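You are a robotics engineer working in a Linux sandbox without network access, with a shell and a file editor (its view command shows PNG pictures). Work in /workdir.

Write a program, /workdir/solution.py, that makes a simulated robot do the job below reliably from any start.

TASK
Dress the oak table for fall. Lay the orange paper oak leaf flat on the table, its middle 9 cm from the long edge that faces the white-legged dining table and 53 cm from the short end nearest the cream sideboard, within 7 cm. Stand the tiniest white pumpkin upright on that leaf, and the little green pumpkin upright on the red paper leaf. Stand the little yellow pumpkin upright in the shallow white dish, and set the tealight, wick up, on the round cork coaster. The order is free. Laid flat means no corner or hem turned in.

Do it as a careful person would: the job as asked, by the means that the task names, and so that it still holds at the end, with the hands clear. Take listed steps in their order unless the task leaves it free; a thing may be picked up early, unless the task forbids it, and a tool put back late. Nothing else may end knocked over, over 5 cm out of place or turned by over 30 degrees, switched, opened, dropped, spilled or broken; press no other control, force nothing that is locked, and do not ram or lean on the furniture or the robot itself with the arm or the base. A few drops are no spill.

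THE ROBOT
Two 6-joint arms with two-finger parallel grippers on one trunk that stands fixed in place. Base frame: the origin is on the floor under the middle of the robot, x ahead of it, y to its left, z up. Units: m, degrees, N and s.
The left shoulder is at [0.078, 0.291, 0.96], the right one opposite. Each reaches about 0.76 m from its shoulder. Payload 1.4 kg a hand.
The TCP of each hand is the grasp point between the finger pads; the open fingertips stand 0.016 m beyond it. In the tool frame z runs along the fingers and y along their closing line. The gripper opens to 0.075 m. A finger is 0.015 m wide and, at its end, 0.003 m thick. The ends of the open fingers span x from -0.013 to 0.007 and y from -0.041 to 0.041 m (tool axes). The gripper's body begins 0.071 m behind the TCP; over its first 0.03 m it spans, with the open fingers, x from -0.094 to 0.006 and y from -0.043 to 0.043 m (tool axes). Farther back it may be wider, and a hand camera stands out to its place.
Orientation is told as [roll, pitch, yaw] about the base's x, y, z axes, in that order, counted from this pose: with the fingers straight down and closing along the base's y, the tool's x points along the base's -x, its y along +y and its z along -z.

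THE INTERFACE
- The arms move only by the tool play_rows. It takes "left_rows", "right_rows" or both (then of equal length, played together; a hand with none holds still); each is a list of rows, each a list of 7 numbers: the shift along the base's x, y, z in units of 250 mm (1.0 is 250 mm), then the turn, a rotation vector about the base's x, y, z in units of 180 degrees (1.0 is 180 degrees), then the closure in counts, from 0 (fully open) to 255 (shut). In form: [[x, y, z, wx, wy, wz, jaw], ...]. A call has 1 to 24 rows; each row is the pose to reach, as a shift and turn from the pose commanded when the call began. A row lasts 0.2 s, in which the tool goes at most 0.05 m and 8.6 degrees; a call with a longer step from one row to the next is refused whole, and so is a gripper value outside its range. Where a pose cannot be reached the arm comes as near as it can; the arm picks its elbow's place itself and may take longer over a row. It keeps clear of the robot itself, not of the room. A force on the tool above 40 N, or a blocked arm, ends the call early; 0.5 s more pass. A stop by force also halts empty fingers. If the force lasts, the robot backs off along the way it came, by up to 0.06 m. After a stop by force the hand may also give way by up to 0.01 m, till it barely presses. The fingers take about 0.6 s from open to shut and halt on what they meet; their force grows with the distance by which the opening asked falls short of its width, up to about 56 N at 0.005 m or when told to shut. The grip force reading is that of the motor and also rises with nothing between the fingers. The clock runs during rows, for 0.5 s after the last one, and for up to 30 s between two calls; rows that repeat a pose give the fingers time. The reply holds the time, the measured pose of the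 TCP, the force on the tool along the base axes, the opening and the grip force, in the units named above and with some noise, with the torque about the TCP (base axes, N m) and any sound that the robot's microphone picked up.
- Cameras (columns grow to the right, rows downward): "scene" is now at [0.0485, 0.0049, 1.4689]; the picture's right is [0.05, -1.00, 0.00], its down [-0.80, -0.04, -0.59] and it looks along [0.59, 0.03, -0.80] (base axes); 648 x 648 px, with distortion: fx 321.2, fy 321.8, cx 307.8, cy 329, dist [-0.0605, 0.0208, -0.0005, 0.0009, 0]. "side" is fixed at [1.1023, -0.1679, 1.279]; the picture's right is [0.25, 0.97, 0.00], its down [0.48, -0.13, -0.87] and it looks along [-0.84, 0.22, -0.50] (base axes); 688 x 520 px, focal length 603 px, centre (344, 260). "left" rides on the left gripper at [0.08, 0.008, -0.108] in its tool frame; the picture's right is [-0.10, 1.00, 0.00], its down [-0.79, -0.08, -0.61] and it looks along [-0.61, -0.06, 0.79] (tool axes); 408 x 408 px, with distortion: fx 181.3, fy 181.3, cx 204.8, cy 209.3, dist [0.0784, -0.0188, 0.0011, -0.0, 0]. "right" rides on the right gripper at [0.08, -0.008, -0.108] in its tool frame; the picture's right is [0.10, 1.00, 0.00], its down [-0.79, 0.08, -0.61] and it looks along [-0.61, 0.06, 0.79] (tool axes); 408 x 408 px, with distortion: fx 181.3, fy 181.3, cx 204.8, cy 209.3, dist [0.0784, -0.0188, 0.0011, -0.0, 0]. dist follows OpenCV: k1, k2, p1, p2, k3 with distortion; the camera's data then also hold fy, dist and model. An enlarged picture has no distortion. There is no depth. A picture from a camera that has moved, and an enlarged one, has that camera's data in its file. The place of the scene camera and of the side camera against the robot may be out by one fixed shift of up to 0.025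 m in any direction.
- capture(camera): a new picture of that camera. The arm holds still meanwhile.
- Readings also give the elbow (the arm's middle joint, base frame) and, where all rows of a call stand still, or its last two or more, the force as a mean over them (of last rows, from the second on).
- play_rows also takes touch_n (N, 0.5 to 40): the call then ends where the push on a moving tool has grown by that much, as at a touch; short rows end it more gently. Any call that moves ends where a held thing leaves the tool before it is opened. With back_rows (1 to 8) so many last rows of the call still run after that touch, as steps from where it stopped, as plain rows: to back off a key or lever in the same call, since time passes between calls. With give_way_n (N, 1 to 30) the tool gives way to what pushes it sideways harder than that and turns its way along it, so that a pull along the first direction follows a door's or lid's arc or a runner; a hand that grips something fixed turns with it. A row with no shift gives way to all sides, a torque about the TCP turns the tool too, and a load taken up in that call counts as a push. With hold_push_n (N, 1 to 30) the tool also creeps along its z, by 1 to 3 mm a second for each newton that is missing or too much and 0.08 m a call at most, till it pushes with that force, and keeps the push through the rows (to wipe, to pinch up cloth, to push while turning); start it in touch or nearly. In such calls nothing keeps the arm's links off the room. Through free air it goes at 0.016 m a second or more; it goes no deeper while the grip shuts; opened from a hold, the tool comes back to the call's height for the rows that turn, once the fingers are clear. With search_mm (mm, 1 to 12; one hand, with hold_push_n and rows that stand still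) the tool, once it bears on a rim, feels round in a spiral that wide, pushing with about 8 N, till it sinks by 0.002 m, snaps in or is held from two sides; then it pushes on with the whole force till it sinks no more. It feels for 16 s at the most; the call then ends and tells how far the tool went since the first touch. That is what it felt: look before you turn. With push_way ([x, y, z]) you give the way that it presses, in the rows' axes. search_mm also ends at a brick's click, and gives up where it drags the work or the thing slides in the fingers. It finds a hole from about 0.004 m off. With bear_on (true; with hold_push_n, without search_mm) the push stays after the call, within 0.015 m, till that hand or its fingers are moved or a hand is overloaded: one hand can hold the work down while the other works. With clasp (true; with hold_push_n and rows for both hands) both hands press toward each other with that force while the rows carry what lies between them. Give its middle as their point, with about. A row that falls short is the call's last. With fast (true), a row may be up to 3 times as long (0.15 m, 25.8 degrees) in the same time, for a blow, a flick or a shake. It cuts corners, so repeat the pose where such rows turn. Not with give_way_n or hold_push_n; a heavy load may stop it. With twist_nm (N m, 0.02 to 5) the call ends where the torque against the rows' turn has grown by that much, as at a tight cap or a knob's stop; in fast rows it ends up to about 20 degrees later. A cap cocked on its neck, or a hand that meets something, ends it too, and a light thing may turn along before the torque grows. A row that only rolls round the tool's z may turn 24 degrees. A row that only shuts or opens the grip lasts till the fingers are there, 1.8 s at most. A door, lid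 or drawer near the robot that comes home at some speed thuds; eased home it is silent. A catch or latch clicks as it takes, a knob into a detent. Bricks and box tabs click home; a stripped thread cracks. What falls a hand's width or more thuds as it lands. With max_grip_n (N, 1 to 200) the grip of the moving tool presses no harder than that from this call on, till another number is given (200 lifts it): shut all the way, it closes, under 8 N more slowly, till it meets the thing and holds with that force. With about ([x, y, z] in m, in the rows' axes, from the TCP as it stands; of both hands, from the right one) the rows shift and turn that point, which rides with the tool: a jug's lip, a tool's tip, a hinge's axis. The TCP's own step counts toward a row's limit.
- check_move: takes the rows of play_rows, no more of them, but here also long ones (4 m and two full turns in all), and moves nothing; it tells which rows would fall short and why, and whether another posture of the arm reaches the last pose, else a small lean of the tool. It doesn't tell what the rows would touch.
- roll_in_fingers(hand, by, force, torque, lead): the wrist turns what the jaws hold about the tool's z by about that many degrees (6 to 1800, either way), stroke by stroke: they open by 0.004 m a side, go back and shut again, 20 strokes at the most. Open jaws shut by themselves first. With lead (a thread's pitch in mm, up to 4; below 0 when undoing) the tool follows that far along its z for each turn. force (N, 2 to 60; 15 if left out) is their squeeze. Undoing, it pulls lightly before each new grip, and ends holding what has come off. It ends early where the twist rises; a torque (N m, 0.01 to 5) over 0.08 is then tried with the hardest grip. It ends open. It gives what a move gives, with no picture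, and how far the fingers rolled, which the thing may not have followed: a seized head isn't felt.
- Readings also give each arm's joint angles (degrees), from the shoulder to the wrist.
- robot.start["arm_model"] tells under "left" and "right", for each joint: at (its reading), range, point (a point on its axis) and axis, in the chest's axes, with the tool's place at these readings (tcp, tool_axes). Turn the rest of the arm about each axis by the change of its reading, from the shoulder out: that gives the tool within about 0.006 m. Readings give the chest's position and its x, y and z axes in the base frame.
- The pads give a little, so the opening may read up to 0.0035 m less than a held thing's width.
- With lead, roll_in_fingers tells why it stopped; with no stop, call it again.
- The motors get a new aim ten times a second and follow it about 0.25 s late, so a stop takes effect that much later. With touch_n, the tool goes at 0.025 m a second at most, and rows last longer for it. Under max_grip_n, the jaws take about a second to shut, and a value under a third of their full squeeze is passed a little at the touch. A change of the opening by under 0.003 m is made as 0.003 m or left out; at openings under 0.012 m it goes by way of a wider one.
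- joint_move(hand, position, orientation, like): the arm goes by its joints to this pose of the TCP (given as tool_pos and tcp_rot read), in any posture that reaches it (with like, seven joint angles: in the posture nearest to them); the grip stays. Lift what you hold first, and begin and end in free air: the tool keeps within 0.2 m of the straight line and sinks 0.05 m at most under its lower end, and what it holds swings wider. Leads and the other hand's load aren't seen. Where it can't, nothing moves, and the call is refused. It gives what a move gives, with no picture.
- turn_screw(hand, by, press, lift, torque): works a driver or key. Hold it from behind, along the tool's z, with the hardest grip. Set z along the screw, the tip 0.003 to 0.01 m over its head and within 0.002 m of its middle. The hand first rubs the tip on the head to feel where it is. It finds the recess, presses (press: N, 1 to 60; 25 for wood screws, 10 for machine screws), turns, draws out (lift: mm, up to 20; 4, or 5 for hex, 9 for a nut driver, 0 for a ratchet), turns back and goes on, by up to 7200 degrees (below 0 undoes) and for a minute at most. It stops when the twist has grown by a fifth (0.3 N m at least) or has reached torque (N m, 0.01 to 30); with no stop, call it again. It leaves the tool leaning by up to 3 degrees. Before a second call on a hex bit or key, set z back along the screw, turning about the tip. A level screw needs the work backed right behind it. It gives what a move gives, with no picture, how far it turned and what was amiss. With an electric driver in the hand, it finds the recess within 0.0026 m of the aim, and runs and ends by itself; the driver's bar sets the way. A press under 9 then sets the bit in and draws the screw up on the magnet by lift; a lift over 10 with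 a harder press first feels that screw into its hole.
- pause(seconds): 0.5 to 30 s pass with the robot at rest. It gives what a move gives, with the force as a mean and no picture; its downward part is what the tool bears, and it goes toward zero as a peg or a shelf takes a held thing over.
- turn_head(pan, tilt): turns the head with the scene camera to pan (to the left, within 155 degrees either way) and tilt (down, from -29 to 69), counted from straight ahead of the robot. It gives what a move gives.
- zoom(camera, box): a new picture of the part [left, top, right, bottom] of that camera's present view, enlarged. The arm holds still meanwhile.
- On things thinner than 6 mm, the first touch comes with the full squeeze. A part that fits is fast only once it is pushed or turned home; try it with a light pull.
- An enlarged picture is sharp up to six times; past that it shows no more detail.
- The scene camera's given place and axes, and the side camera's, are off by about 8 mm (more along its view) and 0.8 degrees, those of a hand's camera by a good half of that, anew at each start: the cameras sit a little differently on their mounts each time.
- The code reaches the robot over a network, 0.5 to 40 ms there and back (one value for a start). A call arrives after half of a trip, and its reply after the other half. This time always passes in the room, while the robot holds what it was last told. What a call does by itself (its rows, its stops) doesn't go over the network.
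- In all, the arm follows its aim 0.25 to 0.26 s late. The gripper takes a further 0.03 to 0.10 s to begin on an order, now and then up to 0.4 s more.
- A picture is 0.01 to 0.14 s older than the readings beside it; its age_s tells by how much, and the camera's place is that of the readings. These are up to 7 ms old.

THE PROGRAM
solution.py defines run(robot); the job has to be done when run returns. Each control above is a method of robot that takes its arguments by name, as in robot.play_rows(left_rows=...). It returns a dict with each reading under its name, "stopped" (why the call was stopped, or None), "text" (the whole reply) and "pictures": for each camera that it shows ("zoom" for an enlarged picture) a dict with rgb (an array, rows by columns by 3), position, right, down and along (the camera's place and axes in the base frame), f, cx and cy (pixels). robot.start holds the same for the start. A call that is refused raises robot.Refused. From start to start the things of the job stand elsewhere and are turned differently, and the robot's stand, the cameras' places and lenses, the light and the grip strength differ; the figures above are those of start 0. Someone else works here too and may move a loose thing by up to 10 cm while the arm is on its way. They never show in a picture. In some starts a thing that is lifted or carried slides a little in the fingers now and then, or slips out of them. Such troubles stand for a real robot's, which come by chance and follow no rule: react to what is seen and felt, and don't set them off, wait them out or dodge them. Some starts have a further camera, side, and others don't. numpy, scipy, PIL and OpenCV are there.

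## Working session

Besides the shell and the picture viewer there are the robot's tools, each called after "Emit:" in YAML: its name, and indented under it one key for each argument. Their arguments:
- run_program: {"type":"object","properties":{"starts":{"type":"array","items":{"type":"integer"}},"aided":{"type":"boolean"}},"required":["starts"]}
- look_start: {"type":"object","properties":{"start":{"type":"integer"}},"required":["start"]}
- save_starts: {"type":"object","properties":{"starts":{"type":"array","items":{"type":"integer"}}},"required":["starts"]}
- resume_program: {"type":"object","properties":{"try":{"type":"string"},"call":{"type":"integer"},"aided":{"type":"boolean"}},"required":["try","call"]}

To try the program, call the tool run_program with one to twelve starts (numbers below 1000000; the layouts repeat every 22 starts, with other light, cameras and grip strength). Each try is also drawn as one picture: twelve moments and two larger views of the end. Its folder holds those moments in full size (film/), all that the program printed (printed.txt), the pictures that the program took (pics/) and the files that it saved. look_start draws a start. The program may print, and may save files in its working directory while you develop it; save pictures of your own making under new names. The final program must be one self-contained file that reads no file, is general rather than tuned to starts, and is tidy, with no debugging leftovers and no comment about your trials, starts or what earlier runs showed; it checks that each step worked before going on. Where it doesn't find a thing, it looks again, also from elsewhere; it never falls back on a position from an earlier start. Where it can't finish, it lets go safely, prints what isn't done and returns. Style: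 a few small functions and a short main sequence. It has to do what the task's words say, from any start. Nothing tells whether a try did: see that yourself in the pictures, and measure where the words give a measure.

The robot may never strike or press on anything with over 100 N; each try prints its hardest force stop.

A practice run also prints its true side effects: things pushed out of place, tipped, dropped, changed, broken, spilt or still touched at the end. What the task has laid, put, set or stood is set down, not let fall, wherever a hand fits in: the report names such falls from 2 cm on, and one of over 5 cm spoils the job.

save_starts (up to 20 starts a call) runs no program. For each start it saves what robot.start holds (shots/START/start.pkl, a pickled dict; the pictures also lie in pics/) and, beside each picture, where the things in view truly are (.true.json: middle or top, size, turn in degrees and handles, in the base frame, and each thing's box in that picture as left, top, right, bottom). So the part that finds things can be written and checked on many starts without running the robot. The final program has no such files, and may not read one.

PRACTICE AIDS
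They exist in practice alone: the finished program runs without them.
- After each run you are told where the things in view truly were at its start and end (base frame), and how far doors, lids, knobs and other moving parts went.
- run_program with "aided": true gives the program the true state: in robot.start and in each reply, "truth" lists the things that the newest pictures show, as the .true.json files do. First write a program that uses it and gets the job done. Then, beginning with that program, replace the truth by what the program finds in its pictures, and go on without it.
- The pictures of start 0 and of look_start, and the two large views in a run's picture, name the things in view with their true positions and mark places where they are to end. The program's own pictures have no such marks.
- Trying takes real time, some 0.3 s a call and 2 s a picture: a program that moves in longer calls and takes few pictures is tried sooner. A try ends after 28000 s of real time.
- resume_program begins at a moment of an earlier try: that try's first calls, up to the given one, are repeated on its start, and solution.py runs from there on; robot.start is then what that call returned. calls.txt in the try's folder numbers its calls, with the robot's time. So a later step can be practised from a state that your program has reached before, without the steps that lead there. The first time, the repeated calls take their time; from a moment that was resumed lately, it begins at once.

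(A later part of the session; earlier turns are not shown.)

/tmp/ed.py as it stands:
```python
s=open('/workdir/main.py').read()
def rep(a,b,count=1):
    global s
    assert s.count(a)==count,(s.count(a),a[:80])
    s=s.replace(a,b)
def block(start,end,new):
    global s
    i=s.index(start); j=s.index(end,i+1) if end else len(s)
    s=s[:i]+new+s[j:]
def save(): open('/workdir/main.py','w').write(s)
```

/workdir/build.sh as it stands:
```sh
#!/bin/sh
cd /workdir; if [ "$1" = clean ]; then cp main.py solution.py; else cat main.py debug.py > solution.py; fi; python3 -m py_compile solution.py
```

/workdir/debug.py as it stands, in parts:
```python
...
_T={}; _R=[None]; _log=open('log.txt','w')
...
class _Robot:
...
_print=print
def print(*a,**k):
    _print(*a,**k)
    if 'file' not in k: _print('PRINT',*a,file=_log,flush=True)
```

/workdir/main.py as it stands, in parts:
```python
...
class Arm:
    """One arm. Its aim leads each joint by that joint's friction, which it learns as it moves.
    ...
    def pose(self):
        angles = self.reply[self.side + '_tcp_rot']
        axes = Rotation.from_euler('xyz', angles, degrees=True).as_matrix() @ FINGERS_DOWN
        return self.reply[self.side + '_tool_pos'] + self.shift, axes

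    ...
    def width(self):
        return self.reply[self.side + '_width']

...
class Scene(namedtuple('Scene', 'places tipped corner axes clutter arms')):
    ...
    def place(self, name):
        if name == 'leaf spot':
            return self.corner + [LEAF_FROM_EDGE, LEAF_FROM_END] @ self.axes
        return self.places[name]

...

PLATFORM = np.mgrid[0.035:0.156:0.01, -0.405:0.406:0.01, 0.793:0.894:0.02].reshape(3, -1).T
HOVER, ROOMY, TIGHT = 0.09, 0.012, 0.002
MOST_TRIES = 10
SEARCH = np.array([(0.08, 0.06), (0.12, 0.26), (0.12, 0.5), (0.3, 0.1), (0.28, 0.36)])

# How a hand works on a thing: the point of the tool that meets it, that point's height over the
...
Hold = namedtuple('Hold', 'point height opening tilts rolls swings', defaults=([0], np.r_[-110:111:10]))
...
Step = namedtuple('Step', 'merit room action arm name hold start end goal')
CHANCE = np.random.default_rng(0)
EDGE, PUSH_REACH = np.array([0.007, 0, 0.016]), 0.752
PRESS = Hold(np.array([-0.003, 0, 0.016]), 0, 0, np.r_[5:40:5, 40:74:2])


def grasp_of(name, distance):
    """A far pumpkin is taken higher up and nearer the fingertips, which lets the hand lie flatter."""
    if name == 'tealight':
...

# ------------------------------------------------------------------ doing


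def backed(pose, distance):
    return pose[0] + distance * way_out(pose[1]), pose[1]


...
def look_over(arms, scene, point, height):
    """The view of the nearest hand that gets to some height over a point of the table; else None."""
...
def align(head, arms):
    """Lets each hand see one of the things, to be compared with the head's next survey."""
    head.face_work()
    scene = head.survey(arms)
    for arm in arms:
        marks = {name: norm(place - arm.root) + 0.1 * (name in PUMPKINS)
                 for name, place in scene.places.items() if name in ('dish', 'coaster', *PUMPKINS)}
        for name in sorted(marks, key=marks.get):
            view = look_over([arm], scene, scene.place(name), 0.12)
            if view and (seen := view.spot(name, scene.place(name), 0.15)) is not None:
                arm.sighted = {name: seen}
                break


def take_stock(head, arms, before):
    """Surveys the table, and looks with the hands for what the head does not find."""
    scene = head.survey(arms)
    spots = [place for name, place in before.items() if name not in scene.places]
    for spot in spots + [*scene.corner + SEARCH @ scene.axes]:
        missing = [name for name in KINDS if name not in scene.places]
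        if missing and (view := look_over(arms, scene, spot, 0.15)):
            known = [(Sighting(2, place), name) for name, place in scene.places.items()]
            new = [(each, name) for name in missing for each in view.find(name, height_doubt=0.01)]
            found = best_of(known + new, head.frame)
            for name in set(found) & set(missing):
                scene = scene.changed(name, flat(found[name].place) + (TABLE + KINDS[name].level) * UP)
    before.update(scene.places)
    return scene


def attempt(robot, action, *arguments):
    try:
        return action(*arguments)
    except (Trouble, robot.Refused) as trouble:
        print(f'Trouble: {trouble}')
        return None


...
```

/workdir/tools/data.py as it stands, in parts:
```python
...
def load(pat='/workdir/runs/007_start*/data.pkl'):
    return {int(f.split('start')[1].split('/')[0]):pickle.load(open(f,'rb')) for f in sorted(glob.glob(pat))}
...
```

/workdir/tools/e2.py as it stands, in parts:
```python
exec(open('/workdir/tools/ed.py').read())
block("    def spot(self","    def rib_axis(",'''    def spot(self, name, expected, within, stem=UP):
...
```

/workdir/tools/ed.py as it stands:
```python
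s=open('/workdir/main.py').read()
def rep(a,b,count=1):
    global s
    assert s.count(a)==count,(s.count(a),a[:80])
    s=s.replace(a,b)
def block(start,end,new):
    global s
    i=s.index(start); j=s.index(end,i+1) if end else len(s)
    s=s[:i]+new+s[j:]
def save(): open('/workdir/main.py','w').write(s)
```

```bash
cd /workdir; python3 - <<'E'
import json,glob,numpy as np
T={}
for s in (10,32):
  for f in glob.glob(f'/workdir/shots/{s}/pics/*.true.json'):
    for t in json.load(open(f))['things']: T.setdefault(t['name'],t)
for n,t in T.items():
    c=np.array(t.get('centre',t.get('top'))); print(n,c.round(3),t.get('size'),[round(float(np.hypot(c[0]-.06,c[1]-y)),3) for y in (.3,-.3)])
E
ls runs/044_start92
```

```text
paper oak leaf [ 0.759 -0.229  0.78 ] None [0.877, 0.703]
table edge near the pumpkin candle [ 0.629 -0.106  0.78 ] [0.14, 0.16] [0.699, 0.601]
tiny white pumpkin [ 0.606 -0.025  0.806] [0.052, 0.055, 0.052] [0.635, 0.611]
tealight [ 0.774 -0.011  0.788] [0.038, 0.038, 0.017] [0.779, 0.77]
coaster [0.679 0.184 0.786] [0.08, 0.08] [0.63, 0.786]
little green pumpkin [0.563 0.16  0.813] [0.066, 0.065, 0.066] [0.522, 0.682]
red paper leaf [0.477 0.322 0.78 ] None [0.418, 0.749]
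little yellow pumpkin [0.335 0.238 0.811] [0.07, 0.068, 0.062] [0.282, 0.604]
candle dish [0.431 0.106 0.786] [0.07, 0.07] [0.419, 0.55]
white candle dish [0.431 0.106 0.79 ] [0.15, 0.148, 0.02] [0.419, 0.55]
calls.txt
film
film.png
log.txt
pics
printed.txt
solution.py
```

```bash
cd /workdir; python3 - <<'E'
exec(open('/workdir/tools/ed.py').read())
rep("""        if missing and (view := look_over(arms, scene, spot, 0.15)):
""","""        if missing and (view := attempt(head.robot, look_over, arms, scene, spot, 0.15)):
""")
rep("""            view = look_over([arm], scene, scene.place(name), 0.12)
""","""            view = attempt(head.robot, look_over, [arm], scene, scene.place(name), 0.12)
""")
rep("""PLATFORM = np.mgrid[0.035:0.156:0.01, -0.405:0.406:0.01, 0.793:0.894:0.02].reshape(3, -1).T
HOVER, ROOMY, TIGHT = 0.09, 0.012, 0.002
MOST_TRIES = 10
SEARCH = np.array([(0.08, 0.06), (0.12, 0.26), (0.12, 0.5), (0.3, 0.1), (0.28, 0.36)])
""","""# The robot's own platform as points, and the gaps that count as roomy and as just enough.
PLATFORM = np.mgrid[0.035:0.156:0.01, -0.405:0.406:0.01, 0.793:0.894:0.02].reshape(3, -1).T
ROOMY, TIGHT = 0.012, 0.002
HOVER, MOST_TRIES = 0.09, 10
CHANCE = np.random.default_rng(0)
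""")
rep("""CHANCE = np.random.default_rng(0)
EDGE, PUSH_REACH = np.array([0.007, 0, 0.016]), 0.752
PRESS = Hold(np.array([-0.003, 0, 0.016]), 0, 0, np.r_[5:40:5, 40:74:2])
""","""
PRESS = Hold(np.array([-0.003, 0, 0.016]), 0, 0, np.r_[5:40:5, 40:74:2])
# The end of a finger's straight edge, and how far from the arm's root it gets past a tealight's middle.
EDGE, PUSH_REACH = np.array([0.007, 0, 0.016]), 0.752
""")
rep("""# ------------------------------------------------------------------ doing

""","""# ------------------------------------------------------------------ doing

# Where the hands search for what the head does not find, from the table's near left corner.
SEARCH = np.array([(0.08, 0.06), (0.12, 0.26), (0.12, 0.5), (0.3, 0.1), (0.28, 0.36)])

""")
rep("""def attempt(robot, action, *arguments):
    try:
""","""def attempt(robot, action, *arguments):
    \"\"\"The action's result; None if it has run into trouble.\"\"\"
    try:
""")
save()
E
awk 'length>110{print FILENAME":"FNR": "length}' main.py; python3 - <<'E'
import ast,re
src=open('/workdir/main.py').read(); t=ast.parse(src)
names=[n.name for n in ast.walk(t) if isinstance(n,(ast.FunctionDef,ast.ClassDef))]+[x.id for n in t.body if isinstance(n,ast.Assign) for tg in n.targets for x in ast.walk(tg) if isinstance(x,ast.Name)]+[a.name for n in t.body if isinstance(n,ast.ImportFrom) for a in n.names]
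print('unused',[n for n in names if len(re.findall(r'\b'+n+r'\b',src))<2])
print('longest',sorted(((n.end_lineno-n.lineno+1,n.name) for n in ast.walk(t) if isinstance(n,ast.FunctionDef)),reverse=True)[:6])
print([l for l in src.split('\n') if re.search(r'truth|open\(|pickle|trial|\bruns?\b|layout|debug|TODO',l)])
E
./build.sh clean; cmp main.py solution.py && md5sum solution.py; wc -l solution.py
```

```text
unused []
longest [(29, 'fit_round'), (28, 'fit_disc'), (27, 'bring'), (26, 'plan_push'), (25, 'table_frame'), (22, 'close_in')]
['    run = 0.006 * (columns - np.maximum.accumulate(np.where(filled, 0, columns), axis=1))', '        filled &= (view.sample(mask, cells + height * UP, 0) > 0) & (height < 0.04 + 0.7 * run)', '    """The action\'s result; None if it has run into trouble."""', 'def run(robot):']
048bb4fc397387d58b786afcb1ba9de2  solution.py
1195 solution.py
```

Emit:
run_program:
  starts: [200,201,202,203,204,205,206,207,208,209,210]
  aided: false

```text
start 200: the program ran to its end; ended at 345 s after 220 calls; force stops 0; side effects: none; picture: runs/046_start200/film.png
truly, at the start (base frame, m): paper oak leaf middle [0.424, -0.299, 0.78], its own corners [[0.509, -0.343, 0.78], [0.404, -0.233, 0.78], [0.36, -0.301, 0.78], [0.448, -0.361, 0.78]], 100% lying open; table edge near the pumpkin candle top [0.42, -0.12, 0.78], turned 180.0 degrees; tiny white pumpkin middle [0.484, 0.018, 0.806], turned -108.0 degrees; tealight middle [0.7, -0.121, 0.788], turned 154.0 degrees; coaster top [0.66, 0.05, 0.786], turned 180.0 degrees; little green pumpkin middle [0.643, 0.174, 0.813], turned -16.0 degrees; red paper leaf middle [0.615, 0.29, 0.78], its own corners [[0.708, 0.31, 0.78], [0.556, 0.325, 0.78], [0.568, 0.246, 0.78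], [0.672, 0.256, 0.78]], 100% lying open; little yellow pumpkin middle [0.386, 0.342, 0.811], turned 65.0 degrees; candle dish top [0.43, 0.17, 0.786], turned 180.0 degrees; white candle dish middle [0.43, 0.17, 0.79], turned 180.0 degrees; brown carved bookend middle [0.604, -0.328, 0.878], turned 180.0 degrees; blue pumpkin lid middle [0.395, -0.48, 0.822], turned 144.0 degrees; coaster middle [0.66, 0.05, 0.783], turned 180.0 degrees
truly, at the end (base frame, m): paper oak leaf middle [0.436, -0.123, 0.78], its own corners [[0.52, -0.168, 0.78], [0.415, -0.058, 0.78], [0.372, -0.125, 0.78], [0.459, -0.186, 0.78]], 100% lying open; table edge near the pumpkin candle top [0.42, -0.12, 0.78], turned 180.0 degrees; tiny white pumpkin middle [0.436, -0.117, 0.806], turned -118.0 degrees; tealight middle [0.661, 0.044, 0.794], turned -171.0 degrees; coaster top [0.66, 0.05, 0.786], turned 180.0 degrees; little green pumpkin middle [0.625, 0.285, 0.813], turned -5.0 degrees; red paper leaf middle [0.616, 0.29, 0.78], its own corners [[0.708, 0.31, 0.78], [0.557, 0.325, 0.78], [0.569, 0.246, 0.78], [0.672, 0.256, 0.78]], 100% lying open; little yellow pumpkin middle [0.43, 0.165, 0.817], turned 38.0 degrees; candle dish top [0.43, 0.17, 0.786], turned 180.0 degrees
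truly, parts that move: lighter trigger slides from 0 (shut) to 9 (open) mm: -0 at the start, -0 to -0 on the way, -0 at the end
The table is dressed.

start 201: the program ran to its end; ended at 400 s after 256 calls; force stops 0; side effects: none; picture: runs/046_start201/film.png
truly, at the start (base frame, m): paper oak leaf middle [0.474, -0.299, 0.78], its own corners [[0.559, -0.343, 0.78], [0.454, -0.233, 0.78], [0.41, -0.301, 0.78], [0.498, -0.361, 0.78]], 100% lying open; table edge near the pumpkin candle top [0.47, -0.12, 0.78], turned 180.0 degrees; tiny white pumpkin middle [0.544, -0.027, 0.806], turned -134.0 degrees; tealight middle [0.704, -0.103, 0.788], turned -145.0 degrees; coaster top [0.71, 0.05, 0.786], turned 180.0 degrees; little green pumpkin middle [0.623, 0.149, 0.813], turned 87.0 degrees; red paper leaf middle [0.665, 0.29, 0.78], its own corners [[0.758, 0.31, 0.78], [0.606, 0.325, 0.78], [0.618, 0.246, 0.78], [0.722, 0.256, 0.78]], 100% lying open; little yellow pumpkin middle [0.511, 0.308, 0.811], turned 56.0 degrees; candle dish top [0.48, 0.17, 0.786], turned 180.0 degrees; white candle dish middle [0.48, 0.17, 0.79], turned 180.0 degrees; blue pumpkin lid middle [0.445, -0.48, 0.822], turned 144.0 degrees
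truly, at the end (base frame, m): paper oak leaf middle [0.483, -0.119, 0.78], its own corners [[0.569, -0.161, 0.78], [0.461, -0.054, 0.78], [0.419, -0.123, 0.78], [0.509, -0.181, 0.78]], 100% lying open; table edge near the pumpkin candle top [0.47, -0.12, 0.78], turned 180.0 degrees; tiny white pumpkin middle [0.486, -0.118, 0.806], turned -154.0 degrees; tealight middle [0.726, 0.054, 0.794], turned -154.0 degrees; coaster top [0.728, 0.055, 0.786], turned -179.0 degrees; little green pumpkin middle [0.67, 0.284, 0.813], turned 118.0 degrees; red paper leaf middle [0.672, 0.29, 0.78], its own corners [[0.765, 0.307, 0.78], [0.614, 0.327, 0.78], [0.623, 0.248, 0.78], [0.727, 0.255, 0.78]], 100% lying open; little yellow pumpkin middle [0.481, 0.167, 0.817], turned 17.0 degrees; candle dish top [0.48, 0.17, 0.786], turned 180.0 degrees
truly, parts that move: lighter trigger slides from 0 (shut) to 9 (open) mm: -0 at the start, -0 to -0 on the way, -0 at the end; lighter gas slider slides from 0 (shut) to 12 (open) mm: 0 at the start, 0 to 0 on the way, 0 at the end
The table is dressed.

start 202: the program ran to its end; ended at 326 s after 209 calls; force stops 0; side effects: none; picture: runs/046_start202/film.png
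truly, at the start (base frame, m): paper oak leaf middle [0.474, -0.349, 0.78], its own corners [[0.559, -0.393, 0.78], [0.454, -0.283, 0.78], [0.41, -0.351, 0.78], [0.498, -0.411, 0.78]], 100% lying open; table edge near the pumpkin candle top [0.47, -0.17, 0.78], turned 180.0 degrees; tiny white pumpkin middle [0.596, -0.023, 0.806], turned -25.0 degrees; tealight middle [0.721, -0.166, 0.788], turned -175.0 degrees; coaster top [0.71, 0.0, 0.786], turned 180.0 degrees; little green pumpkin middle [0.711, 0.113, 0.813], turned -53.0 degrees; red paper leaf middle [0.665, 0.24, 0.78], its own corners [[0.758, 0.26, 0.78], [0.606, 0.275, 0.78], [0.618, 0.196, 0.78], [0.722, 0.206, 0.78]], 100% lying open; little yellow pumpkin middle [0.444, 0.281, 0.811], turned -103.0 degrees; candle dish top [0.48, 0.12, 0.786], turned 180.0 degrees; white candle dish middle [0.48, 0.12, 0.79], turned 180.0 degrees
truly, at the end (base frame, m): paper oak leaf middle [0.479, -0.169, 0.78], its own corners [[0.562, -0.215, 0.78], [0.46, -0.103, 0.78], [0.415, -0.169, 0.78], [0.501, -0.231, 0.78]], 100% lying open; table edge near the pumpkin candle top [0.47, -0.17, 0.78], turned 180.0 degrees; tiny white pumpkin middle [0.486, -0.171, 0.806], turned -35.0 degrees; tealight middle [0.694, -0.006, 0.794], turned -162.0 degrees; coaster top [0.71, 0.0, 0.786], turned 180.0 degrees; little green pumpkin middle [0.665, 0.235, 0.813], turned -43.0 degrees; red paper leaf middle [0.669, 0.239, 0.78], its own corners [[0.762, 0.259, 0.78], [0.61, 0.274, 0.78], [0.622, 0.195, 0.78], [0.725, 0.205, 0.78]], 100% lying open; little yellow pumpkin middle [0.481, 0.118, 0.817], turned -123.0 degrees; candle dish top [0.48, 0.12, 0.786], turned 180.0 degrees
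truly, parts that move: lighter trigger slides from 0 (shut) to 9 (open) mm: -0 at the start, -0 to -0 on the way, -0 at the end; lighter gas slider slides from 0 (shut) to 12 (open) mm: 0 at the start, 0 to 0 on the way, 0 at the end
The table is dressed.

start 203: the program ran to its end; ended at 362 s after 234 calls; force stops 0; side effects: none; picture: runs/046_start203/film.png
truly, at the start (base frame, m): paper oak leaf middle [0.424, -0.349, 0.78], its own corners [[0.509, -0.393, 0.78], [0.404, -0.283, 0.78], [0.36, -0.351, 0.78], [0.448, -0.411, 0.78]], 100% lying open; table edge near the pumpkin candle top [0.42, -0.17, 0.78], turned 180.0 degrees; tiny white pumpkin middle [0.519, -0.008, 0.806], turned 72.0 degrees; tealight middle [0.503, -0.146, 0.788], turned 138.0 degrees; coaster top [0.66, 0.0, 0.786], turned 180.0 degrees; little green pumpkin middle [0.592, 0.098, 0.813], turned -95.0 degrees; red paper leaf middle [0.615, 0.24, 0.78], its own corners [[0.708, 0.26, 0.78], [0.556, 0.275, 0.78], [0.568, 0.196, 0.78], [0.672, 0.206, 0.78]], 100% lying open; little yellow pumpkin middle [0.495, 0.259, 0.811], turned 87.0 degrees; candle dish top [0.43, 0.12, 0.786], turned 180.0 degrees; white candle dish middle [0.43, 0.12, 0.79], turned 180.0 degrees; brown carved bookend middle [0.604, -0.378, 0.878], turned 180.0 degrees; coaster middle [0.66, 0.0, 0.783], turned 180.0 degrees; blue pumpkin lid middle [0.395, -0.53, 0.822], turned 144.0 degrees
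truly, at the end (base frame, m): paper oak leaf middle [0.426, -0.172, 0.78], its own corners [[0.51, -0.216, 0.78], [0.406, -0.107, 0.78], [0.362, -0.174, 0.78], [0.45, -0.234, 0.78]], 100% lying open; table edge near the pumpkin candle top [0.42, -0.17, 0.78], turned 180.0 degrees; tiny white pumpkin middle [0.429, -0.167, 0.806], turned 58.0 degrees; tealight middle [0.65, -0.001, 0.794], turned 136.0 degrees; coaster top [0.66, 0.0, 0.786], turned 180.0 degrees; little green pumpkin middle [0.618, 0.236, 0.813], turned -102.0 degrees; red paper leaf middle [0.618, 0.239, 0.78], its own corners [[0.711, 0.259, 0.78], [0.559, 0.274, 0.78], [0.571, 0.195, 0.78], [0.675, 0.206, 0.78]], 100% lying open; little yellow pumpkin middle [0.428, 0.115, 0.817], turned 67.0 degrees; candle dish top [0.43, 0.12, 0.786], turned 180.0 degrees
Trouble: the tealight is not where it was thought to be
The table is dressed.

start 204: the program ran to its end; ended at 341 s after 213 calls; force stops 0; side effects: none; picture: runs/046_start204/film.png
truly, at the start (base frame, m): paper oak leaf middle [0.424, -0.349, 0.78], its own corners [[0.509, -0.393, 0.78], [0.404, -0.283, 0.78], [0.36, -0.351, 0.78], [0.448, -0.411, 0.78]], 100% lying open; table edge near the pumpkin candle top [0.42, -0.17, 0.78], turned 180.0 degrees; tiny white pumpkin middle [0.517, -0.041, 0.806], turned 86.0 degrees; tealight middle [0.559, -0.186, 0.788], turned -23.0 degrees; coaster top [0.66, 0.0, 0.786], turned 180.0 degrees; little green pumpkin middle [0.646, 0.111, 0.813], turned 101.0 degrees; red paper leaf middle [0.615, 0.24, 0.78], its own corners [[0.708, 0.26, 0.78], [0.556, 0.275, 0.78], [0.568, 0.196, 0.78], [0.672, 0.206, 0.78]], 100% lying open; little yellow pumpkin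 middle [0.453, 0.255, 0.811], turned 86.0 degrees; candle dish top [0.43, 0.12, 0.786], turned 180.0 degrees; white candle dish middle [0.43, 0.12, 0.79], turned 180.0 degrees; coaster middle [0.66, 0.0, 0.783], turned 180.0 degrees; brown carved bookend middle [0.604, -0.378, 0.878], turned 180.0 degrees
truly, at the end (base frame, m): paper oak leaf middle [0.43, -0.182, 0.78], its own corners [[0.514, -0.227, 0.78], [0.411, -0.117, 0.78], [0.366, -0.184, 0.78], [0.453, -0.245, 0.78]], 100% lying open; table edge near the pumpkin candle top [0.42, -0.17, 0.78], turned 180.0 degrees; tiny white pumpkin middle [0.43, -0.178, 0.807], turned 88.0 degrees; tealight middle [0.656, -0.002, 0.794], turned 39.0 degrees; coaster top [0.66, 0.0, 0.786], turned 180.0 degrees; little green pumpkin middle [0.615, 0.235, 0.813], turned 141.0 degrees; red paper leaf middle [0.617, 0.239, 0.78], its own corners [[0.71, 0.259, 0.78], [0.558, 0.274, 0.78], [0.57, 0.195, 0.78], [0.673, 0.206, 0.78]], 100% lying open; little yellow pumpkin middle [0.43, 0.117, 0.817], turned 47.0 degrees; candle dish top [0.43, 0.12, 0.786], turned 180.0 degrees
The table is dressed.

start 205: the program ran to its end; ended at 465 s after 251 calls; force stops 0; side effects: gourd tipped; gourd on the floor; picture: runs/046_start205/film.png
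truly, at the start (base frame, m): paper oak leaf middle [0.424, -0.349, 0.78], its own corners [[0.509, -0.393, 0.78], [0.404, -0.283, 0.78], [0.36, -0.351, 0.78], [0.448, -0.411, 0.78]], 100% lying open; table edge near the pumpkin candle top [0.42, -0.17, 0.78], turned 180.0 degrees; tiny white pumpkin middle [0.46, -0.039, 0.806], turned 38.0 degrees; tealight middle [0.686, -0.178, 0.788], turned -148.0 degrees; coaster top [0.66, 0.0, 0.786], turned 180.0 degrees; little green pumpkin middle [0.646, 0.123, 0.813], turned -65.0 degrees; red paper leaf middle [0.615, 0.24, 0.78], its own corners [[0.708, 0.26, 0.78], [0.556, 0.275, 0.78], [0.568, 0.196, 0.78], [0.672, 0.206, 0.78]], 100% lying open; little yellow pumpkin middle [0.432, 0.303, 0.811], turned -161.0 degrees; candle dish top [0.43, 0.12, 0.786], turned 180.0 degrees; white candle dish middle [0.43, 0.12, 0.79], turned 180.0 degrees
truly, at the end (base frame, m): paper oak leaf middle [0.429, -0.187, 0.78], its own corners [[0.511, -0.235, 0.78], [0.411, -0.121, 0.78], [0.365, -0.187, 0.78], [0.45, -0.25, 0.78]], 100% lying open; table edge near the pumpkin candle top [0.42, -0.17, 0.78], turned 180.0 degrees; tiny white pumpkin middle [0.431, -0.179, 0.806], turned 22.0 degrees; tealight middle [0.662, -0.005, 0.794], turned -94.0 degrees; coaster top [0.66, 0.0, 0.786], turned 180.0 degrees; little green pumpkin middle [0.622, 0.236, 0.813], turned -55.0 degrees; red paper leaf middle [0.615, 0.24, 0.78], its own corners [[0.708, 0.26, 0.78], [0.556, 0.274, 0.78], [0.569, 0.195, 0.78], [0.672, 0.207, 0.78]], 100% lying open; little yellow pumpkin middle [0.403, 0.637, 0.024], turned -146.0 degrees; candle dish top [0.429, 0.119, 0.786], turned 178.0 degrees
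truly, parts that move: lighter gas slider slides from 0 (shut) to 12 (open) mm: 0 at the start, 0 to 0 on the way, 0 at the end
Trouble: the left arm stopped in row 7 (left hand): the held thing left the tool; the commanded pose is now the measured one
Not in place: yellow pumpkin.

start 206: the program ran to its end; ended at 351 s after 217 calls; force stops 0; side effects: none; picture: runs/046_start206/film.png
truly, at the start (base frame, m): paper oak leaf middle [0.424, -0.349, 0.78], its own corners [[0.509, -0.393, 0.78], [0.404, -0.283, 0.78], [0.36, -0.351, 0.78], [0.448, -0.411, 0.78]], 100% lying open; table edge near the pumpkin candle top [0.42, -0.17, 0.78], turned 180.0 degrees; tiny white pumpkin middle [0.445, -0.031, 0.806], turned -7.0 degrees; tealight middle [0.606, -0.155, 0.788], turned 152.0 degrees; coaster top [0.66, 0.0, 0.786], turned 180.0 degrees; little green pumpkin middle [0.634, 0.108, 0.813], turned -171.0 degrees; red paper leaf middle [0.615, 0.24, 0.78], its own corners [[0.708, 0.26, 0.78], [0.556, 0.275, 0.78], [0.568, 0.196, 0.78], [0.672, 0.206, 0.78]], 100% lying open; little yellow pumpkin middle [0.444, 0.281, 0.811], turned 143.0 degrees; candle dish top [0.43, 0.12, 0.786], turned 180.0 degrees; white candle dish middle [0.43, 0.12, 0.79], turned 180.0 degrees; blue pumpkin lid middle [0.395, -0.53, 0.822], turned 144.0 degrees; brown carved bookend middle [0.604, -0.378, 0.878], turned 180.0 degrees; coaster middle [0.66, 0.0, 0.783], turned 180.0 degrees
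truly, at the end (base frame, m): paper oak leaf middle [0.432, -0.176, 0.78], its own corners [[0.516, -0.221, 0.78], [0.412, -0.111, 0.78], [0.368, -0.178, 0.78], [0.455, -0.239, 0.78]], 100% lying open; table edge near the pumpkin candle top [0.42, -0.17, 0.78], turned 180.0 degrees; tiny white pumpkin middle [0.441, -0.176, 0.807], turned -23.0 degrees; tealight middle [0.662, 0.002, 0.794], turned 173.0 degrees; coaster top [0.66, 0.0, 0.786], turned 180.0 degrees; little green pumpkin middle [0.618, 0.233, 0.813], turned -141.0 degrees; red paper leaf middle [0.618, 0.239, 0.78], its own corners [[0.711, 0.26, 0.78], [0.559, 0.274, 0.78], [0.572, 0.195, 0.78], [0.675, 0.206, 0.78]], 100% lying open; little yellow pumpkin middle [0.436, 0.12, 0.817], turned 122.0 degrees; candle dish top [0.43, 0.12, 0.786], turned 180.0 degrees
truly, parts that move: lighter gas slider slides from 0 (shut) to 12 (open) mm: 0 at the start, 0 to 0 on the way, 0 at the end
The table is dressed.

start 207: the program ran to its end; ended at 325 s after 210 calls; force stops 0; side effects: none; picture: runs/046_start207/film.png
truly, at the start (base frame, m): paper oak leaf middle [0.424, -0.349, 0.78], its own corners [[0.509, -0.393, 0.78], [0.404, -0.283, 0.78], [0.36, -0.351, 0.78], [0.448, -0.411, 0.78]], 100% lying open; table edge near the pumpkin candle top [0.42, -0.17, 0.78], turned 180.0 degrees; tiny white pumpkin middle [0.509, -0.125, 0.806], turned 4.0 degrees; tealight middle [0.662, -0.164, 0.788], turned 11.0 degrees; coaster top [0.66, 0.0, 0.786], turned 180.0 degrees; little green pumpkin middle [0.71, 0.122, 0.813], turned -67.0 degrees; red paper leaf middle [0.615, 0.24, 0.78], its own corners [[0.708, 0.26, 0.78], [0.556, 0.275, 0.78], [0.568, 0.196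, 0.78], [0.672, 0.206, 0.78]], 100% lying open; little yellow pumpkin middle [0.445, 0.273, 0.811], turned -92.0 degrees; candle dish top [0.43, 0.12, 0.786], turned 180.0 degrees; white candle dish middle [0.43, 0.12, 0.79], turned 180.0 degrees; brown carved bookend middle [0.604, -0.378, 0.878], turned 180.0 degrees; blue pumpkin lid middle [0.395, -0.53, 0.822], turned 144.0 degrees; coaster middle [0.66, 0.0, 0.783], turned 180.0 degrees
truly, at the end (base frame, m): paper oak leaf middle [0.428, -0.21, 0.78], its own corners [[0.512, -0.254, 0.78], [0.408, -0.145, 0.78], [0.364, -0.212, 0.78], [0.452, -0.272, 0.78]], 100% lying open; table edge near the pumpkin candle top [0.42, -0.17, 0.78], turned 180.0 degrees; tiny white pumpkin middle [0.437, -0.205, 0.806], turned -5.0 degrees; tealight middle [0.661, -0.008, 0.794], turned 14.0 degrees; coaster top [0.66, 0.0, 0.786], turned 180.0 degrees; little green pumpkin middle [0.622, 0.237, 0.813], turned -99.0 degrees; red paper leaf middle [0.619, 0.239, 0.78], its own corners [[0.712, 0.259, 0.78], [0.56, 0.273, 0.78], [0.572, 0.194, 0.78], [0.676, 0.206, 0.78]], 100% lying open; little yellow pumpkin middle [0.428, 0.113, 0.817], turned -112.0 degrees; candle dish top [0.43, 0.12, 0.786], turned 180.0 degrees
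truly, parts that move: lighter trigger slides from 0 (shut) to 9 (open) mm: -0 at the start, -0 to -0 on the way, -0 at the end
The table is dressed.

start 208: the program ran to its end; ended at 329 s after 198 calls; force stops 0; side effects: none; picture: runs/046_start208/film.png
truly, at the start (base frame, m): paper oak leaf middle [0.759, -0.229, 0.78], its own corners [[0.849, -0.201, 0.78], [0.698, -0.197, 0.78], [0.715, -0.276, 0.78], [0.819, -0.256, 0.78]], 100% lying open; table edge near the pumpkin candle top [0.629, -0.106, 0.78], turned -135.0 degrees; tiny white pumpkin middle [0.606, -0.025, 0.806], turned 36.0 degrees; tealight middle [0.774, -0.011, 0.788], turned -38.0 degrees; coaster top [0.679, 0.184, 0.786], turned -135.0 degrees; little green pumpkin middle [0.563, 0.16, 0.813], turned 131.0 degrees; red paper leaf middle [0.477, 0.322, 0.78], its own corners [[0.529, 0.402, 0.78], [0.411, 0.305, 0.78], [0.476, 0.257, 0.78], [0.541, 0.338, 0.78]], 100% lying open; little yellow pumpkin middle [0.335, 0.238, 0.811], turned 122.0 degrees; candle dish top [0.431, 0.106, 0.786], turned -135.0 degrees; white candle dish middle [0.431, 0.106, 0.79], turned -135.0 degrees
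truly, at the end (base frame, m): paper oak leaf middle [0.649, -0.12, 0.78], its own corners [[0.741, -0.093, 0.78], [0.589, -0.087, 0.78], [0.605, -0.166, 0.78], [0.71, -0.148, 0.78]], 100% lying open; table edge near the pumpkin candle top [0.629, -0.106, 0.78], turned -135.0 degrees; tiny white pumpkin middle [0.65, -0.115, 0.806], turned 36.0 degrees; tealight middle [0.774, -0.011, 0.788], turned -38.0 degrees; coaster top [0.679, 0.184, 0.786], turned -135.0 degrees; little green pumpkin middle [0.477, 0.32, 0.813], turned 148.0 degrees; red paper leaf middle [0.477, 0.32, 0.78], its own corners [[0.524, 0.402, 0.78], [0.412, 0.299, 0.78], [0.479, 0.255, 0.78], [0.54, 0.339, 0.78]], 100% lying open; little yellow pumpkin middle [0.434, 0.113, 0.817], turned 152.0 degrees; candle dish top [0.431, 0.106, 0.786], turned -135.0 degrees
truly, parts that move: lighter gas slider slides from 0 (shut) to 12 (open) mm: 0 at the start, 0 to 0 on the way, 0 at the end
Trouble: the left arm stopped in row 10 (left hand): the held thing left the tool; the commanded pose is now the measured one
Not in place: tealight.

start 209: the program ran to its end; ended at 323 s after 209 calls; force stops 0; side effects: none; picture: runs/046_start209/film.png
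truly, at the start (base frame, m): paper oak leaf middle [0.374, -0.399, 0.78], its own corners [[0.459, -0.443, 0.78], [0.354, -0.333, 0.78], [0.31, -0.401, 0.78], [0.398, -0.461, 0.78]], 100% lying open; table edge near the pumpkin candle top [0.37, -0.22, 0.78], turned 180.0 degrees; tiny white pumpkin middle [0.452, -0.087, 0.806], turned -44.0 degrees; tealight middle [0.502, -0.183, 0.788], turned 160.0 degrees; coaster top [0.61, -0.05, 0.786], turned 180.0 degrees; little green pumpkin middle [0.582, 0.08, 0.813], turned 99.0 degrees; red paper leaf middle [0.565, 0.19, 0.78], its own corners [[0.658, 0.21, 0.78], [0.506, 0.225, 0.78], [0.518, 0.146, 0.78], [0.622, 0.156, 0.78]], 100% lying open; little yellow pumpkin middle [0.352, 0.206, 0.811], turned 61.0 degrees; candle dish top [0.38, 0.07, 0.786], turned 180.0 degrees; white candle dish middle [0.38, 0.07, 0.79], turned 180.0 degrees; brown carved bookend middle [0.554, -0.428, 0.878], turned 180.0 degrees; blue pumpkin lid middle [0.345, -0.58, 0.822], turned 144.0 degrees; coaster middle [0.61, -0.05, 0.783], turned 180.0 degrees; thin coverless book middle [0.557, -0.561, 0.865], turned 180.0 degrees
truly, at the end (base frame, m): paper oak leaf middle [0.382, -0.225, 0.78], its own corners [[0.466, -0.27, 0.78], [0.362, -0.16, 0.78], [0.318, -0.227, 0.78], [0.405, -0.288, 0.78]], 100% lying open; table edge near the pumpkin candle top [0.37, -0.22, 0.78], turned 180.0 degrees; tiny white pumpkin middle [0.377, -0.225, 0.806], turned -48.0 degrees; tealight middle [0.614, -0.05, 0.794], turned 168.0 degrees; coaster top [0.61, -0.05, 0.786], turned 180.0 degrees; little green pumpkin middle [0.567, 0.181, 0.813], turned 100.0 degrees; red paper leaf middle [0.567, 0.19, 0.78], its own corners [[0.66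, 0.211, 0.78], [0.508, 0.224, 0.78], [0.521, 0.145, 0.78], [0.624, 0.157, 0.78]], 100% lying open; little yellow pumpkin middle [0.383, 0.068, 0.817], turned 65.0 degrees; candle dish top [0.38, 0.07, 0.786], turned 180.0 degrees
The table is dressed.

start 210: the program ran to its end; ended at 344 s after 219 calls; force stops 0; side effects: none; picture: runs/046_start210/film.png
truly, at the start (base frame, m): paper oak leaf middle [0.474, -0.299, 0.78], its own corners [[0.559, -0.343, 0.78], [0.454, -0.233, 0.78], [0.41, -0.301, 0.78], [0.498, -0.361, 0.78]], 100% lying open; table edge near the pumpkin candle top [0.47, -0.12, 0.78], turned 180.0 degrees; tiny white pumpkin middle [0.596, 0.109, 0.806], turned 176.0 degrees; tealight middle [0.624, -0.033, 0.788], turned 88.0 degrees; coaster top [0.71, 0.05, 0.786], turned 180.0 degrees; little green pumpkin middle [0.703, 0.18, 0.813], turned 94.0 degrees; red paper leaf middle [0.665, 0.29, 0.78], its own corners [[0.758, 0.31, 0.78], [0.606, 0.325, 0.78], [0.618, 0.246, 0.78], [0.722, 0.256, 0.78]], 100% lying open; little yellow pumpkin middle [0.42, 0.321, 0.811], turned 64.0 degrees; candle dish top [0.48, 0.17, 0.786], turned 180.0 degrees; white candle dish middle [0.48, 0.17, 0.79], turned 180.0 degrees
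truly, at the end (base frame, m): paper oak leaf middle [0.478, -0.127, 0.78], its own corners [[0.562, -0.172, 0.78], [0.458, -0.062, 0.78], [0.414, -0.129, 0.78], [0.501, -0.19, 0.78]], 100% lying open; table edge near the pumpkin candle top [0.47, -0.12, 0.78], turned 180.0 degrees; tiny white pumpkin middle [0.475, -0.127, 0.806], turned 152.0 degrees; tealight middle [0.702, 0.055, 0.794], turned 118.0 degrees; coaster top [0.71, 0.05, 0.786], turned 180.0 degrees; little green pumpkin middle [0.672, 0.288, 0.813], turned 114.0 degrees; red paper leaf middle [0.665, 0.29, 0.78], its own corners [[0.758, 0.31, 0.78], [0.606, 0.324, 0.78], [0.619, 0.245, 0.78], [0.722, 0.257, 0.78]], 100% lying open; little yellow pumpkin middle [0.481, 0.165, 0.817], turned 33.0 degrees; candle dish top [0.48, 0.17, 0.786], turned 180.0 degrees
The table is dressed.
```

```bash
cd /workdir; cp main.py old10.py; sed -n '185,215p' runs/046_start205/calls.txt | tr '\n' ';'; ls runs/046_start205/film
```

```text
185 314.7 s play_rows;186 314.7 s zoom;187 315.6 s play_rows;188 315.6 s zoom;189 317.0 s play_rows;190 317.8 s play_rows;191 319.1 s play_rows;192 320.7 s play_rows;193 323.0 s play_rows;194 324.1 s play_rows;195 325.3 s play_rows;196 330.6 s play_rows;197 334.1 s play_rows;198 334.9 s joint_move;199 335.9 s turn_head;200 335.9 s zoom;201 337.7 s turn_head;202 337.8 s zoom;203 339.6 s turn_head;204 339.6 s zoom;205 342.1 s turn_head;206 342.1 s zoom;207 344.7 s turn_head;208 344.8 s zoom;209 347.5 s turn_head;210 347.5 s zoom;211 347.6 s zoom;212 348.0 s zoom;213 353.7 s play_rows;214 355.6 s play_rows;215 355.7 s zoom;00_0s.png
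01_25s.png
02_49s.png
03_78s.png
04_96s.png
05_125s.png
06_148s.png
07_188s.png
08_230s.png
09_311s.png
10_376s.png
11_465s.png
```

View /workdir/runs/046_start205/film.png

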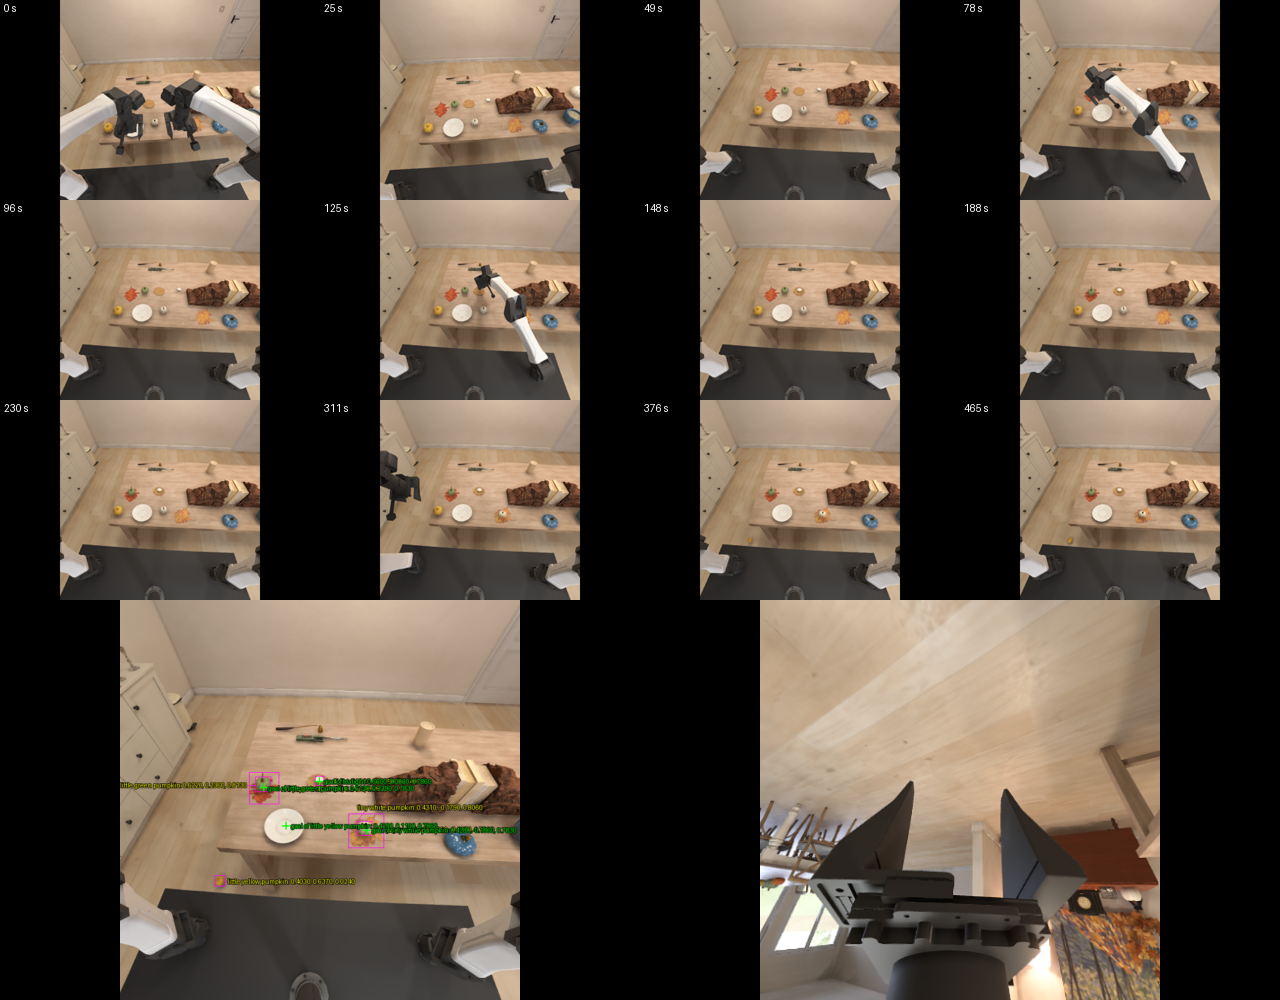

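```bash
cd /workdir; cat > solution.py <<'E'
def show(tag, r):
    print(tag, r.get('time'), r.get('left_tool_pos'), r.get('left_width'), r.get('left_grip_force'),
          [(t.get('centre'), t.get('tilt')) for t in r.get('truth') or () if 'yellow' in t['name']], r.get('sound'))
def run(robot):
    show('start', robot.start); print(robot.start['text'][:400])
    for i in range(4):
        show('look', robot.capture(camera='scene'))
        show('pause', robot.pause(seconds=0.5))
E
```

```text
(no output)
```

Emit:
resume_program:
  try: "046_start205"
  call: 193
  aided: true

```text
start 205: the program ran to its end; ended at 327 s after 8 calls; force stops 0; side effects: gourd tipped; candle dish was pushed out of place; gourd is still touched; picture: runs/047_start205/film.png
truly, at the start (base frame, m): paper oak leaf middle [0.424, -0.349, 0.78], its own corners [[0.509, -0.393, 0.78], [0.404, -0.283, 0.78], [0.36, -0.351, 0.78], [0.448, -0.411, 0.78]], 100% lying open; table edge near the pumpkin candle top [0.42, -0.17, 0.78], turned 180.0 degrees; tiny white pumpkin middle [0.46, -0.039, 0.806], turned 38.0 degrees; tealight middle [0.686, -0.178, 0.788], turned -148.0 degrees; coaster top [0.66, 0.0, 0.786], turned 180.0 degrees; little green pumpkin middle [0.646, 0.123, 0.813], turned -65.0 degrees; red paper leaf middle [0.615, 0.24, 0.78], its own corners [[0.708, 0.26, 0.78], [0.556, 0.275, 0.78], [0.568, 0.196, 0.78], [0.672, 0.206, 0.78]], 100% lying open; little yellow pumpkin middle [0.432, 0.303, 0.811], turned -161.0 degrees; candle dish top [0.43, 0.12, 0.786], turned 180.0 degrees; white candle dish middle [0.43, 0.12, 0.79], turned 180.0 degrees
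truly, at the end (base frame, m): paper oak leaf middle [0.429, -0.187, 0.78], its own corners [[0.511, -0.235, 0.78], [0.411, -0.121, 0.78], [0.365, -0.187, 0.78], [0.45, -0.25, 0.78]], 100% lying open; table edge near the pumpkin candle top [0.42, -0.17, 0.78], turned 180.0 degrees; tiny white pumpkin middle [0.431, -0.179, 0.806], turned 22.0 degrees; tealight middle [0.662, -0.005, 0.794], turned -94.0 degrees; coaster top [0.66, 0.0, 0.786], turned 180.0 degrees; little green pumpkin middle [0.622, 0.236, 0.813], turned -55.0 degrees; red paper leaf middle [0.615, 0.24, 0.78], its own corners [[0.708, 0.26, 0.78], [0.556, 0.274, 0.78], [0.569, 0.195, 0.78], [0.672, 0.207, 0.78]], 100% lying open; little yellow pumpkin middle [0.431, 0.175, 0.817], turned -150.0 degrees; candle dish top [0.429, 0.124, 0.797], turned 178.0 degrees; white candle dish middle [0.429, 0.126, 0.801], turned 178.0 degrees; coaster middle [0.66, 0.0, 0.783], turned 180.0 degrees
start 323.0 [0.4248, 0.1676, 0.8604] 0.0492 0.4 [([0.438, 0.187, 0.816], 71)] None
time: 323.0
left_tool_pos: [0.4248, 0.1676, 0.8604]
left_tcp_rot: [1.2, -20.8, -19.9]
left_wrist_force: [3.9, -1.6, 1.1]
left_torque: [0.13, 0.08, -0.06]
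left_width: 0.0492
left_grip_force: 0.4
left_joint angles: [20.5, 21.1, 0.0, 107.4, 30.7, 91.4, 0.6]
left_elbow: [0.168, 0.26, 1.206]
right_tool_pos: [-0.0978, -0.5252, 1.0641]
right_tcp_rot: [0.0, -25.0, -125.1]
right_wrist_force: [0.0, -0.8, 1.
look None None None None [([0.438, 0.187, 0.816], 72)] None
pause 324.1 [0.4256, 0.1677, 0.8608] 0.0316 0.0 [([0.437, 0.183, 0.816], 76)] None
look None None None None [([0.437, 0.183, 0.816], 76)] None
pause 325.1 [0.4259, 0.1683, 0.8613] 0.0168 0.0 [([0.435, 0.179, 0.816], 81)] None
look None None None None [([0.435, 0.179, 0.816], 81)] None
pause 326.2 [0.4249, 0.1662, 0.8611] 0.0 18.0 [([0.431, 0.175, 0.817], 83)] None
look None None None None [([0.431, 0.175, 0.817], 83)] None
pause 327.3 [0.4248, 0.1661, 0.861] 0.0 17.9 [([0.431, 0.175, 0.817], 83)] None
```

```bash
cd /workdir; cat > exp_roll.py <<'E'

def run(robot):
    R=_R[0]=_Robot(robot); arm=Arm(R,'left'); arm.opening=0
    def show(tag):
        R.capture(camera='scene'); _print(tag,R.t,'z',arm.pose()[0][2].round(4)*1000,'w',arm.width(),'F',arm.reply['left_wrist_force'],_T['yellow pumpkin'][0]*1000,_T['yellow pumpkin'][1],'dish',_T.get('dish',[0])[0]*1000)
    show('start')
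    MODE
    for i in range(3): R.pause(seconds=.5); show('wait')
E
sed "s/    MODE/    arm.play(arm.wanted[None]); show('eased'); arm.opening=OPEN; arm.play(arm.wanted[None],max_grip_n=GRIP_FORCE); show('open'); arm.line((arm.pose()[0]+.03*UP,arm.pose()[1])); show('up')/" exp_roll.py | cat main.py debug.py - > solution.py
```

```text
(no output)
```

Emit:
resume_program:
  try: "046_start205"
  call: 193
  aided: true

```text
start 205: the program ran to its end; ended at 329 s after 13 calls; force stops 0; side effects: gourd tipped; picture: runs/048_start205/film.png
truly, at the start (base frame, m): paper oak leaf middle [0.424, -0.349, 0.78], its own corners [[0.509, -0.393, 0.78], [0.404, -0.283, 0.78], [0.36, -0.351, 0.78], [0.448, -0.411, 0.78]], 100% lying open; table edge near the pumpkin candle top [0.42, -0.17, 0.78], turned 180.0 degrees; tiny white pumpkin middle [0.46, -0.039, 0.806], turned 38.0 degrees; tealight middle [0.686, -0.178, 0.788], turned -148.0 degrees; coaster top [0.66, 0.0, 0.786], turned 180.0 degrees; little green pumpkin middle [0.646, 0.123, 0.813], turned -65.0 degrees; red paper leaf middle [0.615, 0.24, 0.78], its own corners [[0.708, 0.26, 0.78], [0.556, 0.275, 0.78], [0.568, 0.196, 0.78], [0.672, 0.206, 0.78]], 100% lying open; little yellow pumpkin middle [0.432, 0.303, 0.811], turned -161.0 degrees; candle dish top [0.43, 0.12, 0.786], turned 180.0 degrees; white candle dish middle [0.43, 0.12, 0.79], turned 180.0 degrees
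truly, at the end (base frame, m): paper oak leaf middle [0.429, -0.187, 0.78], its own corners [[0.511, -0.235, 0.78], [0.411, -0.121, 0.78], [0.365, -0.187, 0.78], [0.45, -0.25, 0.78]], 100% lying open; table edge near the pumpkin candle top [0.42, -0.17, 0.78], turned 180.0 degrees; tiny white pumpkin middle [0.431, -0.179, 0.806], turned 22.0 degrees; tealight middle [0.662, -0.005, 0.794], turned -94.0 degrees; coaster top [0.66, 0.0, 0.786], turned 180.0 degrees; little green pumpkin middle [0.622, 0.236, 0.813], turned -55.0 degrees; red paper leaf middle [0.615, 0.24, 0.78], its own corners [[0.708, 0.26, 0.78], [0.556, 0.274, 0.78], [0.569, 0.195, 0.78], [0.672, 0.207, 0.78]], 100% lying open; little yellow pumpkin middle [0.431, 0.328, 0.805], turned -160.0 degrees; candle dish top [0.429, 0.12, 0.786], turned 178.0 degrees; white candle dish middle [0.429, 0.12, 0.79], turned 178.0 degrees; coaster middle [0.66, 0.0, 0.783], turned 180.0 degrees
start 0 z 860.4000000000001 w 0.0492 F [3.9, -1.6, 1.1] [438. 187. 816.] 72 dish [429. 127. 802.]
eased 324.1 z 860.8 w 0.0316 F [-1.7, 0.8, 0.7] [437. 183. 816.] 76 dish [429. 127. 802.]
open 325.2 z 860.8 w 0.0752 F [-0.4, -0.7, 1.0] [437. 193. 818.] 62 dish [429. 126. 801.]
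up 326.2 z 890.5999999999999 w 0.0752 F [0.6, 0.5, -2.5] [424. 263. 815.] 64 dish [429. 120. 790.]
wait 327.3 z 890.5999999999999 w 0.0752 F [0.6, 0.5, -2.5] [431. 331. 805.] 149 dish [429. 120. 790.]
wait 328.4 z 890.5999999999999 w 0.0752 F [0.6, 0.5, -2.5] [431. 328. 805.] 146 dish [429. 120. 790.]
wait 329.4 z 890.5999999999999 w 0.0752 F [0.6, 0.5, -2.5] [431. 328. 805.] 146 dish [429. 120. 790.]
```

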